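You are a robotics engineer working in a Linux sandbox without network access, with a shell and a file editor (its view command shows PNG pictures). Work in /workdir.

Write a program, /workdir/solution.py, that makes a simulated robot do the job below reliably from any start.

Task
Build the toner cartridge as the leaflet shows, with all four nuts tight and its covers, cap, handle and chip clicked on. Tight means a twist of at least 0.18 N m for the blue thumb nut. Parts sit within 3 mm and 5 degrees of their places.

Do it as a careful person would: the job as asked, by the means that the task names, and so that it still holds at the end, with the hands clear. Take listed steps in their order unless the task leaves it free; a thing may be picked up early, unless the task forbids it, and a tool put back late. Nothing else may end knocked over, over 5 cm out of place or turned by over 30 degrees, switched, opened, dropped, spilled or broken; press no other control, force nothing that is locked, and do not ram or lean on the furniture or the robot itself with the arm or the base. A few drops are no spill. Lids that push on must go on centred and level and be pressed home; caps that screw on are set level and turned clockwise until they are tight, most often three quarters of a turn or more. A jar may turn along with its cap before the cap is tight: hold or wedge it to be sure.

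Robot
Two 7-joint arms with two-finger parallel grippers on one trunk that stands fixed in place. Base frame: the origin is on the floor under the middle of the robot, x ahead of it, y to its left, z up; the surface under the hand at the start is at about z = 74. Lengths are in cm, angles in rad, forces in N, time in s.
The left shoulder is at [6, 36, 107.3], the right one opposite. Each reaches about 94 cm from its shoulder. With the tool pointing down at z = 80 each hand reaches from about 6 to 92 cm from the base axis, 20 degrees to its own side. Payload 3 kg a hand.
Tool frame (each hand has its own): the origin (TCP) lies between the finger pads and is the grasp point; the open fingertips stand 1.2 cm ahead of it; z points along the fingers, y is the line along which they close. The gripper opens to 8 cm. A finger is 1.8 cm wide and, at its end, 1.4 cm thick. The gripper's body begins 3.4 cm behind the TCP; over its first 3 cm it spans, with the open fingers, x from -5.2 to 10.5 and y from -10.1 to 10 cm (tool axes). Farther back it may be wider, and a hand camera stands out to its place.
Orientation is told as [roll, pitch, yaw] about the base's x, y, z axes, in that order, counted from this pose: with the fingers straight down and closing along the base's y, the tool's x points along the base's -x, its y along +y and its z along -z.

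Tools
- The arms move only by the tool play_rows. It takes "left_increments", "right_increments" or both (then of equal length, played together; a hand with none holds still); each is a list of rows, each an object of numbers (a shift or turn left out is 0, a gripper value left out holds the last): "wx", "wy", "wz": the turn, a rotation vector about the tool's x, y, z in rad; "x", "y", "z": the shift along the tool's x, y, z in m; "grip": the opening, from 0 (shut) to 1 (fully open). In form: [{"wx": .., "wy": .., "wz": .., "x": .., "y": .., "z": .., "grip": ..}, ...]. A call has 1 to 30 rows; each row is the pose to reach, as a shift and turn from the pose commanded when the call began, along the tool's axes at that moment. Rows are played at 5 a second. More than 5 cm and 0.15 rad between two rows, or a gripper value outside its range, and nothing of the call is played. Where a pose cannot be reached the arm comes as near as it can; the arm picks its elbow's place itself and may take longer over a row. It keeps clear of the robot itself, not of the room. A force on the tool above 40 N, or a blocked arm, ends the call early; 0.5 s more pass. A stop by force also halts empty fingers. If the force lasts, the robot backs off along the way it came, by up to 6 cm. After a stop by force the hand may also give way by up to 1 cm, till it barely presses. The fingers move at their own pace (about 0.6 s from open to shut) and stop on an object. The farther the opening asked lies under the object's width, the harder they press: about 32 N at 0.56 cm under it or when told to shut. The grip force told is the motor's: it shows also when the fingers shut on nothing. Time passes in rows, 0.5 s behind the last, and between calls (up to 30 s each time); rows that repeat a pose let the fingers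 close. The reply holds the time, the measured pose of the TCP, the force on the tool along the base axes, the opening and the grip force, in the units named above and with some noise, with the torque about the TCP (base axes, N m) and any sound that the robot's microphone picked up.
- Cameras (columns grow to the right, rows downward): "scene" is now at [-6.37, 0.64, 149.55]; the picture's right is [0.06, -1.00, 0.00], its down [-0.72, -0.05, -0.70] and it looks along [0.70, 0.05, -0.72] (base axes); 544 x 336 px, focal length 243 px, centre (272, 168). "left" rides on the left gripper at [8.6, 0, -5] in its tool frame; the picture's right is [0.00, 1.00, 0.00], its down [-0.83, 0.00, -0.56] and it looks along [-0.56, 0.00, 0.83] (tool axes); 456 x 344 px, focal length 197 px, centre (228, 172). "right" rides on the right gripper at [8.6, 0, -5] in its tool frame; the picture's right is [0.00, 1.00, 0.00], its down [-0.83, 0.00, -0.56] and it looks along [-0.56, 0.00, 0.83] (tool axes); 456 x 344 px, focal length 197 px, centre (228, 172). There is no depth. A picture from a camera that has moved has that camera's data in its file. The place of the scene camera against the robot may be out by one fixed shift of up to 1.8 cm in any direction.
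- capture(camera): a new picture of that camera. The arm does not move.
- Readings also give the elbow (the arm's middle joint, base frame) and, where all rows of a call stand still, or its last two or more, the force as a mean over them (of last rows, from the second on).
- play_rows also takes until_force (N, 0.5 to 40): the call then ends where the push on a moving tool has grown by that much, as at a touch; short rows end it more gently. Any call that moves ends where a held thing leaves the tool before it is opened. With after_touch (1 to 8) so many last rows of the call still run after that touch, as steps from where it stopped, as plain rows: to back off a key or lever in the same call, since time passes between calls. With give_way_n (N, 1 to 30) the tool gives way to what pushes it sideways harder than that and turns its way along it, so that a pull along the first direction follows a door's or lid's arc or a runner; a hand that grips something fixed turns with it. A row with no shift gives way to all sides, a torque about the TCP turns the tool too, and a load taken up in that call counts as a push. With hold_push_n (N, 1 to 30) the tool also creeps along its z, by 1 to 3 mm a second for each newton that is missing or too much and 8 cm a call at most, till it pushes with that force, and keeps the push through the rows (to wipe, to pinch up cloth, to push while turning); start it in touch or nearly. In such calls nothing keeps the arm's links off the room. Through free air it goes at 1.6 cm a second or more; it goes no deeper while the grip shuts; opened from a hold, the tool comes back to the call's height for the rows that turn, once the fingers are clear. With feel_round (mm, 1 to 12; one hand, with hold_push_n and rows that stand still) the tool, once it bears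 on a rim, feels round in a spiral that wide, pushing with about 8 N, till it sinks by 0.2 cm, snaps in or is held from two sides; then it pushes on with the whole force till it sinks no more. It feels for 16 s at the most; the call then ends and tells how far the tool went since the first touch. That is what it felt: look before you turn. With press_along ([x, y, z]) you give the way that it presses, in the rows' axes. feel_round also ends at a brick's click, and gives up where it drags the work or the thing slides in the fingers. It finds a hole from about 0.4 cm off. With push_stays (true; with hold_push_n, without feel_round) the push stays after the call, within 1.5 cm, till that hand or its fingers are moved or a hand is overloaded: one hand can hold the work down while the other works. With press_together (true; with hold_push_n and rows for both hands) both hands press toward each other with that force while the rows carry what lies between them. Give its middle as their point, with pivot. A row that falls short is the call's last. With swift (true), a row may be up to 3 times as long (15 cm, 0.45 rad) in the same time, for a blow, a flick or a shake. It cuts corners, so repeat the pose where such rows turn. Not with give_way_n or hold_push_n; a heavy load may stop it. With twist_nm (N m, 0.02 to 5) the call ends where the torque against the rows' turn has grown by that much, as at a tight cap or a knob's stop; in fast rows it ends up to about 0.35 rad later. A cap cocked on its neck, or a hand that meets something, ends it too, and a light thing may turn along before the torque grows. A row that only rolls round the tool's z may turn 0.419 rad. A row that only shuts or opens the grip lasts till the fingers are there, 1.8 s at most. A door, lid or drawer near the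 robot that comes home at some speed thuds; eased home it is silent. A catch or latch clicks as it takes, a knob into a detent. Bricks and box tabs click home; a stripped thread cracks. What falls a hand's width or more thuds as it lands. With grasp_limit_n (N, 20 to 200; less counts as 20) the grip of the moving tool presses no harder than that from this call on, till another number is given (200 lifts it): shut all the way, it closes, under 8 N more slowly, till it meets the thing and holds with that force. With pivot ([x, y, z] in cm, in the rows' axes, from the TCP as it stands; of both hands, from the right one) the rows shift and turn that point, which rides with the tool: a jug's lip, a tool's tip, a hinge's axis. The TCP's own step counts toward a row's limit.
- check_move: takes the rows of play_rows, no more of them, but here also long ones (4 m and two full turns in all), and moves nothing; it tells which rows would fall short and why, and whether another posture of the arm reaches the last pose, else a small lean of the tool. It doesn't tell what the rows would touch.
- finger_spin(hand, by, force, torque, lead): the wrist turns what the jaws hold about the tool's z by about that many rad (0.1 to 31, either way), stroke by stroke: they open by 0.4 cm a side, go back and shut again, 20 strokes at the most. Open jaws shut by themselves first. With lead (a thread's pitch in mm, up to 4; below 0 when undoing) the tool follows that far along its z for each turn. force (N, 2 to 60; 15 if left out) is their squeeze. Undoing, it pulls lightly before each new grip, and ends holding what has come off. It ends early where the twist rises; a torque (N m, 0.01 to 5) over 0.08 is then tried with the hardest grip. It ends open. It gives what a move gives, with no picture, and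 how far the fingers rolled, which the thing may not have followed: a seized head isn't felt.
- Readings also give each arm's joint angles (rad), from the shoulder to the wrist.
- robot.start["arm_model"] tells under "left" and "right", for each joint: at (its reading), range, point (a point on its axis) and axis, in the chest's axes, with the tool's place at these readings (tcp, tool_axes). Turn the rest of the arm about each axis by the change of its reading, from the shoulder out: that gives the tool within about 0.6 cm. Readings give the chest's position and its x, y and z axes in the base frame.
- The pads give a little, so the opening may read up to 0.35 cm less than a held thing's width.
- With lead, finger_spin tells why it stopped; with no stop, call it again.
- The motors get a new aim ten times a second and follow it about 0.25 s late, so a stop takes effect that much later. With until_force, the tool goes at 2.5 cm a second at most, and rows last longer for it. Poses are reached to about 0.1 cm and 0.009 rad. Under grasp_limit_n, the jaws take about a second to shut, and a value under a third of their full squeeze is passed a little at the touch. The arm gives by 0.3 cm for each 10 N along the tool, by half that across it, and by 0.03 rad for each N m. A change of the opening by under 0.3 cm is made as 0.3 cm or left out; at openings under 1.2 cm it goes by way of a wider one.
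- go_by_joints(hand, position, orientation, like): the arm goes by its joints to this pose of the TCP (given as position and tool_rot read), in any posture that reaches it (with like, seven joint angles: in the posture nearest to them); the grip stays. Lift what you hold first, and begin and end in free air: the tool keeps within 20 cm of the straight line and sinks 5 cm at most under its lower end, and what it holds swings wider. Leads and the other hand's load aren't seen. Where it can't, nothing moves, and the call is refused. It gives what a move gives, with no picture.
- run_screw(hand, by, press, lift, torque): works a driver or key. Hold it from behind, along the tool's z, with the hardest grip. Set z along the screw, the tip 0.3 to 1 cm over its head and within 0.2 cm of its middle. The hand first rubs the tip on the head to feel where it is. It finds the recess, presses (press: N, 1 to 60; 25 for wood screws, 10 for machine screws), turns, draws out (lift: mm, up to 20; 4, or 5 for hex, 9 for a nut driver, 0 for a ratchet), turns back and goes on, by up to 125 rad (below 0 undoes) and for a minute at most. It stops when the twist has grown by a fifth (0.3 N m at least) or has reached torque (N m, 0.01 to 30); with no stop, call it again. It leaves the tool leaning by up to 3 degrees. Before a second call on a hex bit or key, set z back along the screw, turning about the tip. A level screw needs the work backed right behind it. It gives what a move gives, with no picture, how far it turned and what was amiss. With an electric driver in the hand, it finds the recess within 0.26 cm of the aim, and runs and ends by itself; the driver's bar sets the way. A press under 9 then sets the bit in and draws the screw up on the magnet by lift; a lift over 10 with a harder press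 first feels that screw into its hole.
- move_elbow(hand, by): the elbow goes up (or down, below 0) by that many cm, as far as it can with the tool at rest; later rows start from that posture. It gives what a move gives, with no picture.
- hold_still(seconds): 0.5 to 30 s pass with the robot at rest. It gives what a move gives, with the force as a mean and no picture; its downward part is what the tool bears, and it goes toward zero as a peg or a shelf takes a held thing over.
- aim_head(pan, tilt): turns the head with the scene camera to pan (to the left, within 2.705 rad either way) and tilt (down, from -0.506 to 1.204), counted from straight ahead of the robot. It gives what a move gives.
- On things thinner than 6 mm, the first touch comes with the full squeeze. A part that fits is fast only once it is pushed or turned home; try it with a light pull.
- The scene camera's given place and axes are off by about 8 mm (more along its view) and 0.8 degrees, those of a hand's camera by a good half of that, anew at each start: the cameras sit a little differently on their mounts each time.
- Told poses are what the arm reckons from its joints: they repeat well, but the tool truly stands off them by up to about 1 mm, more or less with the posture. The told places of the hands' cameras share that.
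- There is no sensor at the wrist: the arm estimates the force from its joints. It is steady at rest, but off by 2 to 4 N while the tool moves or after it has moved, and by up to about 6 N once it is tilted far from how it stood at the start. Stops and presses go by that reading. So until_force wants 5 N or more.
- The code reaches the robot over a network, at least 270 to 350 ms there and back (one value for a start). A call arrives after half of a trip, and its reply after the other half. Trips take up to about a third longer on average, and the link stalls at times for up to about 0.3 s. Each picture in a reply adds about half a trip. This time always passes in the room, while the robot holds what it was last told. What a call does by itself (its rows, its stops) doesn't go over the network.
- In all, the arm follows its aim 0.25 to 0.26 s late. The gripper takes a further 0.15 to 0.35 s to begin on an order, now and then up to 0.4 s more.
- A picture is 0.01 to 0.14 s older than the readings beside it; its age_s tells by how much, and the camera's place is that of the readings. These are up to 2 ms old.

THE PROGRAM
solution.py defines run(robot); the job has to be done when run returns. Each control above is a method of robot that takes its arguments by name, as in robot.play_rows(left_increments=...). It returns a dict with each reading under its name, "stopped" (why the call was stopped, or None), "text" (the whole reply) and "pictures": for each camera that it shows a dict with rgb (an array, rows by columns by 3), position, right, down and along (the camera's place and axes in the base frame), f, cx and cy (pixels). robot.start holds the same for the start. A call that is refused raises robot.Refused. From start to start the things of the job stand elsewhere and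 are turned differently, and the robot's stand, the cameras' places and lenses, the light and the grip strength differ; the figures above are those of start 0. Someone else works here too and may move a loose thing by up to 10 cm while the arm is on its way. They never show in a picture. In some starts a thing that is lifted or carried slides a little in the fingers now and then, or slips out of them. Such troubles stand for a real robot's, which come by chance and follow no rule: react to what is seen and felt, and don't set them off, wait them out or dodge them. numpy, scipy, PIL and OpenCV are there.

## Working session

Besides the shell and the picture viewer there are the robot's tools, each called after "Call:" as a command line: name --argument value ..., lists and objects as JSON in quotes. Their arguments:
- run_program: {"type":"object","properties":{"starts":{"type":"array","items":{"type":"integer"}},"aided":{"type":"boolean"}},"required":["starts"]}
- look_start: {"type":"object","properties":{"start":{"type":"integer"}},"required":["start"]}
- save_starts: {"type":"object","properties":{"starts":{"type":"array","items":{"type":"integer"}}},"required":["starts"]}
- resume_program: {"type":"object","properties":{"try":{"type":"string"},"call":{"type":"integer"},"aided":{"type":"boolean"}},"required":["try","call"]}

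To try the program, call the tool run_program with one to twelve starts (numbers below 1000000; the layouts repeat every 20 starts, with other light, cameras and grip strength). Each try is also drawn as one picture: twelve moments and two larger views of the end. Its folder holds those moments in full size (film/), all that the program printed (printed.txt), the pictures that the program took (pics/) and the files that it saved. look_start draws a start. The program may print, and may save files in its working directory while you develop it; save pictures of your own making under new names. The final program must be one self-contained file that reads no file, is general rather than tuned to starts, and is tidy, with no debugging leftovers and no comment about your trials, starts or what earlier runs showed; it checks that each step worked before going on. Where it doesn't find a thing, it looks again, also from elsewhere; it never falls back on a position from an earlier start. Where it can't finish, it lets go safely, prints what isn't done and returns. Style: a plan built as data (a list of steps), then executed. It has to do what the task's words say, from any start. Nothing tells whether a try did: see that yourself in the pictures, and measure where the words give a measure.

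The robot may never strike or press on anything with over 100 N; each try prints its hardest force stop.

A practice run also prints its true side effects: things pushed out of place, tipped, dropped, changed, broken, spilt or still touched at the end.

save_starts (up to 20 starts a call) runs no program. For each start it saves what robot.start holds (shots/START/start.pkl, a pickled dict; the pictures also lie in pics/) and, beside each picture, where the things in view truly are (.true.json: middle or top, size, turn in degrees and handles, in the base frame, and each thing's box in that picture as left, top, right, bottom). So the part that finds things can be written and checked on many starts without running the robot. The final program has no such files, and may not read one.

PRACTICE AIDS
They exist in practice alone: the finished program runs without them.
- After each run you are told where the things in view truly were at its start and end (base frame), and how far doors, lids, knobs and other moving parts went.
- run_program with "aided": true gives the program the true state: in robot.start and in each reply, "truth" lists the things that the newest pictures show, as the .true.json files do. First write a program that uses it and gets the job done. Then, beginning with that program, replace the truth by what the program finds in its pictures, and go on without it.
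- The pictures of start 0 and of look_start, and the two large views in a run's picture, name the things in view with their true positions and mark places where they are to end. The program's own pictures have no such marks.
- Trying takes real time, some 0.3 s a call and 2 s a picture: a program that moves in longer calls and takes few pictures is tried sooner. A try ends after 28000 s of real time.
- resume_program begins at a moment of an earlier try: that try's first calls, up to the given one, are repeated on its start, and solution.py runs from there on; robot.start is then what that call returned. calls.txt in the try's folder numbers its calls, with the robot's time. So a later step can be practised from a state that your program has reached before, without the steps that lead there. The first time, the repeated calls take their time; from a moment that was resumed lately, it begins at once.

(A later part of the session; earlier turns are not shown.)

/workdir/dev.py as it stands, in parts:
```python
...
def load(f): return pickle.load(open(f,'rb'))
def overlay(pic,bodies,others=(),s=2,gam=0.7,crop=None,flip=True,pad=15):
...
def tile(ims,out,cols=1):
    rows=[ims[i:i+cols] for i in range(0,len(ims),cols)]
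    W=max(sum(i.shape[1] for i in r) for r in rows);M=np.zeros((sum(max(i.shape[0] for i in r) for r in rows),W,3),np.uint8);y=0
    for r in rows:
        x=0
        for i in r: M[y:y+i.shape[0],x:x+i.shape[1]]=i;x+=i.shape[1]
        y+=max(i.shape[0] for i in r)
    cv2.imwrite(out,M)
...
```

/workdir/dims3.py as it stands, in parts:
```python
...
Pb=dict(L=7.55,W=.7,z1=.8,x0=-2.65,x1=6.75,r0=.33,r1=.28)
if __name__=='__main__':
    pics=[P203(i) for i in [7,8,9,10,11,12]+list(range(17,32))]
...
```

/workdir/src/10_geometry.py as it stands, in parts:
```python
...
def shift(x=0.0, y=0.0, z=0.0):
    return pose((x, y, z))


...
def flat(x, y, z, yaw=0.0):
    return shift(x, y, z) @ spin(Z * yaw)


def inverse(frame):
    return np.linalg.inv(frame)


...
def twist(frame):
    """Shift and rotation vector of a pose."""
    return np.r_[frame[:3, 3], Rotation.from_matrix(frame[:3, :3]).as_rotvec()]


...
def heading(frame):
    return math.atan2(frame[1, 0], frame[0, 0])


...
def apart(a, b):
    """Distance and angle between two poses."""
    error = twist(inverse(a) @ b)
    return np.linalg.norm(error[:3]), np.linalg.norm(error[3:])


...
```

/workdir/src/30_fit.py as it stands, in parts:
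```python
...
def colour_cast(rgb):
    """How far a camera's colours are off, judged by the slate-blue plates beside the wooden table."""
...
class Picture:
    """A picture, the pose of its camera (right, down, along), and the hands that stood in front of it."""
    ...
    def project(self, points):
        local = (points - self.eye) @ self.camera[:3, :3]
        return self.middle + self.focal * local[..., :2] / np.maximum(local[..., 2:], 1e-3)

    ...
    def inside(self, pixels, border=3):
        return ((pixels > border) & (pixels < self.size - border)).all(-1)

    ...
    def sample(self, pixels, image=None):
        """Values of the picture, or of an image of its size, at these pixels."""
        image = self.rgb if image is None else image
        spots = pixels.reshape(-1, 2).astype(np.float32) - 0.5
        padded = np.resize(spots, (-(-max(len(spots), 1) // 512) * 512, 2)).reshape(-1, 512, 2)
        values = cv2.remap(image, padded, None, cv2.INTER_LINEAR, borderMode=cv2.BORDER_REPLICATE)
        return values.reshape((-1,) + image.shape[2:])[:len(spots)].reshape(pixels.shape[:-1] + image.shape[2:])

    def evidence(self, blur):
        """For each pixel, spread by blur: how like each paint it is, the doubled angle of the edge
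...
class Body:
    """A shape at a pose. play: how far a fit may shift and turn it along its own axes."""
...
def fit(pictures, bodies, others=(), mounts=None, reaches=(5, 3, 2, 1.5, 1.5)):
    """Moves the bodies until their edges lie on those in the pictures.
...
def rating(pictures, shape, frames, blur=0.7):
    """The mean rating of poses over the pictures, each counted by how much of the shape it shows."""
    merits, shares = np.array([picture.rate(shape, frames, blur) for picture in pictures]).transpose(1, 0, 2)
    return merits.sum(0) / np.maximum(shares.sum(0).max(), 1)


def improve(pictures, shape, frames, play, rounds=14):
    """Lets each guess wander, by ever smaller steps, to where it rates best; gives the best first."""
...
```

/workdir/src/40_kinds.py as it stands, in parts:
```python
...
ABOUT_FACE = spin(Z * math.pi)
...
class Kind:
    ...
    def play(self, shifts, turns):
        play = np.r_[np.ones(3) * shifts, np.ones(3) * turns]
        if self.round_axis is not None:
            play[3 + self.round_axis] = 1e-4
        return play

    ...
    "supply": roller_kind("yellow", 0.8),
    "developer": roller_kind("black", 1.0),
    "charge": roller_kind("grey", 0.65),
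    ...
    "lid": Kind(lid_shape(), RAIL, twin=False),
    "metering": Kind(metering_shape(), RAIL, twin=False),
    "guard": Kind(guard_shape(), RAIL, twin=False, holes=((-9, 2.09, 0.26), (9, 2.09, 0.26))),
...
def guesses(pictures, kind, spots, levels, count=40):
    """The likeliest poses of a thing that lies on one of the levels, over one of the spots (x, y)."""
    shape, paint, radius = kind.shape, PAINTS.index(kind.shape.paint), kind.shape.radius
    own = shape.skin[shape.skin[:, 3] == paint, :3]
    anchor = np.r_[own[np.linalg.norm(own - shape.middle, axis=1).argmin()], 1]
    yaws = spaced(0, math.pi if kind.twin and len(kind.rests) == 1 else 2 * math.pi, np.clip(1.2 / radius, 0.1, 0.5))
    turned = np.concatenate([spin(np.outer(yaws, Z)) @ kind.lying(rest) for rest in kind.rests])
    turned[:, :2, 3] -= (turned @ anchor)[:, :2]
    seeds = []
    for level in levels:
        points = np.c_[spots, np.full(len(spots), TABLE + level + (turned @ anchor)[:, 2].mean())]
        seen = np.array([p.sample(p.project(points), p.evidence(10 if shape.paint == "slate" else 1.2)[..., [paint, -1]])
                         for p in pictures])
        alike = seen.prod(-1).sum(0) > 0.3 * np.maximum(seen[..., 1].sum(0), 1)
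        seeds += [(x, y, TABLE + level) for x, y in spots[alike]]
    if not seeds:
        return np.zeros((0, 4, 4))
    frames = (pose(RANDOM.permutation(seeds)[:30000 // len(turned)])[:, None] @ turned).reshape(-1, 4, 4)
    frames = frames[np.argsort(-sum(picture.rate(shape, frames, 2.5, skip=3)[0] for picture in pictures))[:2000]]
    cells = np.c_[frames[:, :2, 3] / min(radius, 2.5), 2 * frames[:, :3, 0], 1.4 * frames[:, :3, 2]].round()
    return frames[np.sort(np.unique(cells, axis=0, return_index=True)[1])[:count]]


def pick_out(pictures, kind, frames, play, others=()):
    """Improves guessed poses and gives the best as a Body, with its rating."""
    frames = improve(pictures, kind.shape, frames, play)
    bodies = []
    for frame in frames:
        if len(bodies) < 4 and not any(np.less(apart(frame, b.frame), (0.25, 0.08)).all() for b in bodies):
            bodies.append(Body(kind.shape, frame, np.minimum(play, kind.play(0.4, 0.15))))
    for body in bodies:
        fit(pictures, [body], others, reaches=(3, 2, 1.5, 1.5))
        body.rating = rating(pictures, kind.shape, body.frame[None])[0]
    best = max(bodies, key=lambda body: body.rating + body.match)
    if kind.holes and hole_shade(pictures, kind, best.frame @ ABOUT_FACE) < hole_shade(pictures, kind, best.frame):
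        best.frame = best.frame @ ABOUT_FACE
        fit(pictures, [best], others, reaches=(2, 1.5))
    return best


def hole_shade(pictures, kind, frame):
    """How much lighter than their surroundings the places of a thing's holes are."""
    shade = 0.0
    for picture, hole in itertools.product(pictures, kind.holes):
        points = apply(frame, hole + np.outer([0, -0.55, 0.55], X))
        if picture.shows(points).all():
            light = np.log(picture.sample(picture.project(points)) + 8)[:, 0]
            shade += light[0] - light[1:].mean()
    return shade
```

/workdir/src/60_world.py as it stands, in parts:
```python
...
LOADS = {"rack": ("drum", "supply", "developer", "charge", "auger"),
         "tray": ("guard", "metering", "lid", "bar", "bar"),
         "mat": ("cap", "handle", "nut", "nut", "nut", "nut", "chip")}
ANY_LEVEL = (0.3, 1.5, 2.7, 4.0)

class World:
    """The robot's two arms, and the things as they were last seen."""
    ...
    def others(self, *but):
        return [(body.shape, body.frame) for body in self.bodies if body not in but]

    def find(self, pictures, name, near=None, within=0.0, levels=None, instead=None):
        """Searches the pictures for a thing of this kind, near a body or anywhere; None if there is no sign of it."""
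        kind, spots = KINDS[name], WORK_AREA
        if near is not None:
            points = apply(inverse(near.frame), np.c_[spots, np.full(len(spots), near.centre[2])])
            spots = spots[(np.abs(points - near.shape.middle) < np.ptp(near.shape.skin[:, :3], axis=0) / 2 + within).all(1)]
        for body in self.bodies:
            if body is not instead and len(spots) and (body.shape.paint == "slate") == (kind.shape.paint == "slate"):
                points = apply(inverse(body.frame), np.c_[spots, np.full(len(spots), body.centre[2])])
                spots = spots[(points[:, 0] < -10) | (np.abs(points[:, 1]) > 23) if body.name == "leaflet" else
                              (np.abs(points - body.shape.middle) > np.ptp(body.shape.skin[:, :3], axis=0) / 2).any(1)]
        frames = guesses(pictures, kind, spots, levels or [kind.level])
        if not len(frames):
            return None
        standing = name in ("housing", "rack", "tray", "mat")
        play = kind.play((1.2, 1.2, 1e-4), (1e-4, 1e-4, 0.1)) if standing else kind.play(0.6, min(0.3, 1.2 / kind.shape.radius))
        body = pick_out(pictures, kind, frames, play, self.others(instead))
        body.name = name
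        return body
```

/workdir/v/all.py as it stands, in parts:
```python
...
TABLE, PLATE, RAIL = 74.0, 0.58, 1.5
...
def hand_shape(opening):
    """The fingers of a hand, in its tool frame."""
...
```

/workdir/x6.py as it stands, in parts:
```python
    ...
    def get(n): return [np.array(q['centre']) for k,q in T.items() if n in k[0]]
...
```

View /workdir/v/a.png

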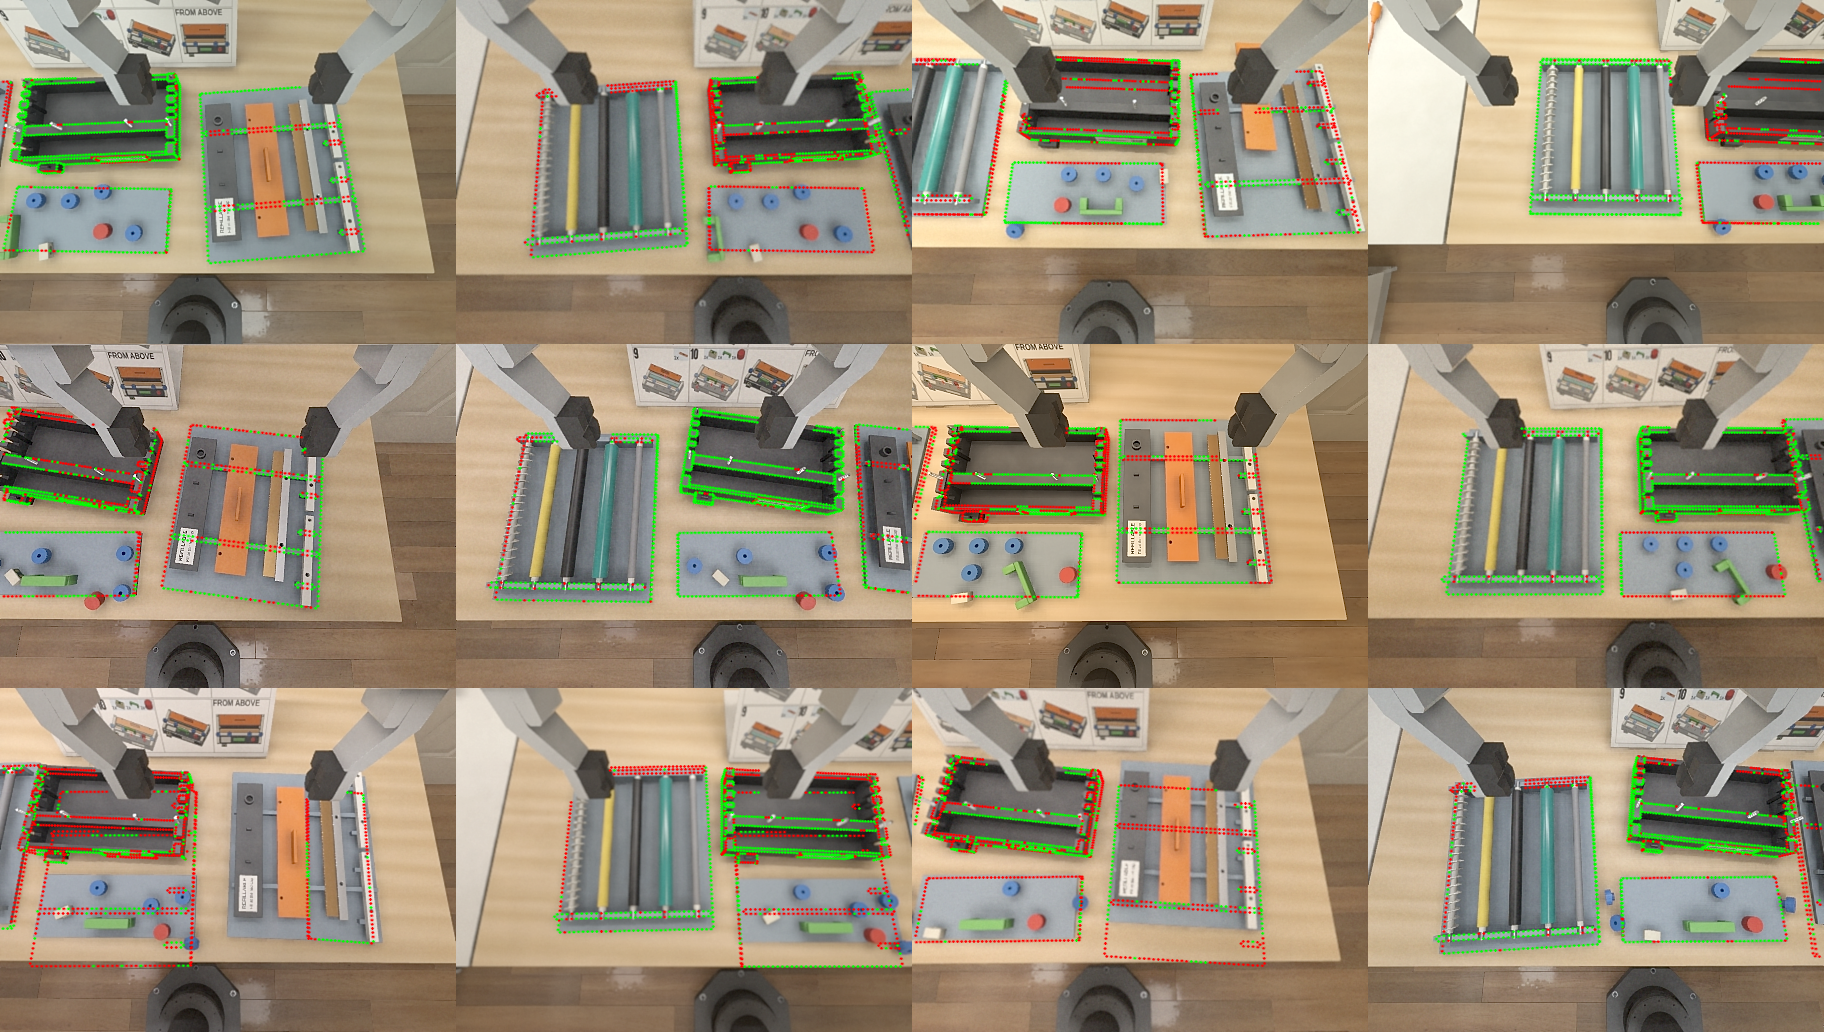

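```bash
cd /workdir && python3 - <<'E'
s=open('src/40_kinds.py').read()
s=s.replace('''        seen = np.array([p.sample(p.project(points), p.evidence(10 if shape.paint == "slate" else 1.2)[..., [paint, -1]])
                         for p in pictures])
        alike = seen.prod(-1).sum(0) > 0.3 * np.maximum(seen[..., 1].sum(0), 1)
''','''        seen = np.array([p.sample(p.project(points), p.evidence(blur)[..., [paint, -1]]) for p in pictures])
        alike = (seen[..., 0] * seen[..., 1]).sum(0) >= least * seen[..., 1].sum(0)
        alike &= seen[..., 1].any(0) | (radius > 12) & np.any([p.inside(p.project(points)) for p in pictures], 0)
''').replace('''    seeds = []
    for level''','''    blur, least = (10, 0.05) if shape.paint == "slate" else (1.2, 0.3)
    seeds = []
    for level''')
a=s.index('def pick_out');b=s.index('def hole_shade')
s=s[:a]+'''def pick_out(pictures, kind, frames, play, others=()):
    """Improves guessed poses and gives the best as a Body, with its rating."""
    frames, bodies = improve(pictures, kind.shape, frames, play), []
    for frame in frames:
        if len(bodies) < 4 and not any(np.less(apart(frame, b.frame), (0.25, 0.08)).all() for b in bodies):
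            bodies.append(Body(kind.shape, frame, np.minimum(play, kind.play(0.4, 0.15))))
    for body in bodies:
        fit(pictures, [body], others, reaches=(3, 2, 1.5, 1.5))
        body.rating = rating(pictures, kind.shape, body.frame[None])[0]
    return max(bodies, key=lambda body: body.rating + body.match)


def right_way_round(pictures, kind, body, others):
    """The body, or the same turned end for end if that explains the pictures better."""
    middle = shift(*kind.shape.middle)
    turned = Body(kind.shape, body.frame @ middle @ ABOUT_FACE @ inverse(middle), body.play)
    if kind.holes:
        if hole_shade(pictures, kind, turned.frame) > hole_shade(pictures, kind, body.frame):
            return body
        return pick_out(pictures, kind, turned.frame[None], np.multiply(body.play, 0.2), others)
    turned = pick_out(pictures, kind, np.repeat(turned.frame[None], 12, 0), np.multiply(body.play, 2), others)
    return max(body, turned, key=lambda b: b.rating + b.match)


'''+s[b:]
open('src/40_kinds.py','w').write(s)
s=open('src/60_world.py').read()
s=s.replace('(1.2, 1.2, 1e-4), (1e-4','(1.2, 1.2, 0.3), (1e-4').replace('''        body.name = name
''','''        if not kind.twin and name != "leaflet":
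            body = right_way_round(pictures, kind, body, self.others(instead))
        if standing:
            body.frame, body.play = flat(*body.frame[:2, 3], TABLE, heading(body.frame)), ON_TABLE
        body.name = name
''').replace('ANY_LEVEL =','ON_TABLE = (1, 1, 1e-4, 1e-4, 1e-4, 0.1)\nMOUNT_PLAY = (0.6, 0.6, 0.6, 0.01, 0.01, 0.01)\nANY_LEVEL =')
s+='''
    def calibrate(self, pictures, bodies, reaches):
        """Finds how the hand cameras really sit, from several views of the same bodies."""
        mounts = {arm.name: MOUNT_PLAY for arm in self.arms}
        corrections = fit(pictures, bodies, self.others(*bodies), mounts, reaches)
        for arm in self.arms:
            arm.mount = arm.mount @ corrections[arm.name]
'''
open('src/60_world.py','w').write(s)
E
cat > t2.py <<'E'
from dev import *
import json
class FR:
    def __init__(s,n): s.start=load(f'shots/{n%20}/start.pkl')
def pics(run):
    out,T=load(run+'/survey.pkl');cast={o['hand']:colour_cast(o['pic']['rgb']) for o in out if o['tag']=='wide'}
    P=[Picture(o['pic'],o['hand'],cast=cast[o['hand']],hands=[(hand_shape(o['opening']),o['tool'])]) for o in out]
    return P,T
NM=dict(housing='housing',auger='auger',supply='supply',developer='developer',charge='charge',drum='imaging',bar='bearing',lid='lid',metering='metering',guard='guard',nut='nut',cap='cap',chip='chip',handle='handle')
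def err(b,T):
    c=[np.array(q['centre']) for q in T if NM.get(b.name,'#') in q['name']]
    return min((b.centre-x for x in c),key=np.linalg.norm) if c else np.full(3,np.nan)
if __name__=='__main__':
  ims=[]
  for s in map(int,sys.argv[1:]):
    P,T=pics(f'runs/016_start{s}');w=World(FR(s));t=time.time();print('---',s)
    for n in('housing','rack','tray','mat'):
        c=[b for b in(w.find([p],n) for p in P[:2]) if b];w.fixed[n]=max(c,key=lambda b:b.rating+b.match)
    t1=time.time()
    w.calibrate(P,[w.fixed[n] for n in('rack','tray','mat')],(14,10,7,5,3))
    m0=[twist(a.mount) for a in w.arms]
    w.fixed['housing']=w.find([P[3],P[5]],'housing',w.fixed['housing'],1,instead=w.fixed['housing'])
    w.calibrate(P,list(w.fixed.values()),(3,2,1.5))
    m1=[twist(a.mount) for a in w.arms];t2=time.time()
    w.fixed['leaflet']=w.find(P[:2],'leaflet')
    for f,use in(('rack',[P[1],P[2]]),('tray',[P[0],P[4]]),('mat',[P[3],P[5],P[0],P[1]])):
        for n in LOADS[f]:
            b=w.find(use,n,w.fixed[f],5)
            if b: w.loose.append(b)
            else: print('NO',n)
    t3=time.time()
    w.calibrate(P,[b for b in w.bodies if b.name!='leaflet'],(2,1.5))
    print('t',np.diff([t,t1,t2,t3,time.time()]).round(1),'mount',[twist(a.mount) for a in w.arms],'chg',np.abs(np.array(m0)-m1).max().round(2),np.abs(np.array([twist(a.mount) for a in w.arms])-m1).max().round(2))
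    print('; '.join(f'{b.name} {b.match:.2f}/{b.rating:.2f}'+(f' ERR{err(b,T).round(2)}' if np.linalg.norm(err(b,T))>.25 else '') for b in w.bodies), twist(w.fixed['leaflet'].frame))
    ims+=[overlay(p,w.bodies,s=1.3) for p in (P[2],P[4],P[5])]
    pickle.dump([(b.name,b.frame) for b in w.bodies],open(f'v/world{s}.pkl','wb'))
  tile(ims,'v/a.png',3)
E
python3 t2.py 20 21 24 25
```

```text
--- 20
NO cap
NO handle
NO nut
NO nut
NO nut
NO nut
NO chip
t [3.2 1.2 4.7 0.5] mount [array([-0.377, -0.008,  0.188,  0.006,  0.003, -0.   ]), array([ 0.192, -0.164, -0.07 ,  0.007,  0.001,  0.002])] chg 0.1 0.01
housing 0.84/1.08; rack 0.85/0.78; tray 0.82/0.48; mat 0.79/1.03; leaflet 0.71/1.12; drum 0.74/0.90; supply 0.81/1.04; developer 0.73/0.85; charge 0.69/0.73 ERR[ 0.17 -0.12  0.18]; auger 0.73/0.73 ERR[  1.49 -21.02   0.16]; guard 0.94/1.19; metering 0.84/1.18; lid 0.36/0.21 ERR[-20.32  -3.08  -1.77]; bar 0.90/1.26; bar 0.98/1.19 [88.195  3.669 71.281 -0.858  0.043  3.003]
--- 21
NO supply
t [2.5 1.1 7.1 0.7] mount [array([-0.277, -0.194, -0.176,  0.002,  0.006,  0.001]), array([ 0.105,  0.082,  0.878, -0.004,  0.004, -0.006])] chg 0.06 0.04
housing 0.86/1.09; rack 0.87/1.00; tray 0.90/0.51; mat 0.84/1.08; leaflet 0.83/0.85; drum 0.40/0.48 ERR[-6.58  0.06 -0.3 ]; developer 0.40/0.25 ERR[-8.04  0.05 -0.29]; charge 0.37/0.47 ERR[-6.4  -0.07  0.27]; auger 0.43/0.27 ERR[ -6.82 -21.16   0.13]; guard 0.91/1.15; metering 0.87/1.08; lid 0.83/1.16; bar 0.93/1.28; bar 0.88/1.22; cap 0.93/1.34; handle 0.83/1.06; nut 0.90/1.20; nut 0.88/1.18; nut 0.89/1.14; nut 0.88/1.21; chip 0.85/0.81 [68.931 63.047 72.542  0.324  0.389 -1.132]
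--- 24
NO cap
NO handle
NO nut
NO nut
NO nut
NO nut
NO chip
t [2.5 1.1 4.2 0.5] mount [array([ 0.283,  0.039, -0.343, -0.009,  0.004, -0.002]), array([ 0.091,  0.177, -0.277,  0.005, -0.003, -0.01 ])] chg 0.07 0.02
housing 0.85/1.11; rack 0.84/0.80; tray 0.92/0.53; mat 0.82/1.03; leaflet 0.19/0.78; drum 0.79/0.92; supply 0.84/0.96; developer 0.76/0.86; charge 0.39/0.59 ERR[ 2.36 -0.05 -0.11]; auger 0.53/0.77 ERR[-0.95  0.18 -0.22]; guard 0.91/1.27; metering 0.84/1.15; lid 0.85/1.17; bar 0.94/1.26; bar 0.89/1.15 [92.284 -4.128 73.578 -0.857  0.134  2.743]
--- 25
NO cap
NO handle
NO nut
NO nut
NO nut
NO nut
NO chip
t [2.5 1.1 4.3 0.5] mount [array([-0.014,  0.249,  0.507,  0.002, -0.001,  0.005]), array([-0.303, -0.14 , -0.076,  0.003, -0.008,  0.003])] chg 0.07 0.03
housing 0.86/1.05; rack 0.90/0.84; tray 0.68/0.47; mat 0.78/1.11; leaflet 0.85/0.85; drum 0.80/0.94; supply 0.84/1.06; developer 0.83/0.85; charge 0.74/0.77; auger 0.50/0.66 ERR[-1.86  0.04  0.06]; guard 0.89/1.22; metering 0.89/1.12; lid 0.40/0.23 ERR[ -4.67 -19.22   0.68]; bar 0.00/1.25 ERR[ 0.   -0.29 -0.1 ]; bar 0.65/1.18 ERR[-0.04 -0.4  -0.33] [88.632  2.839 72.982 -0.897  0.032  2.966]
```

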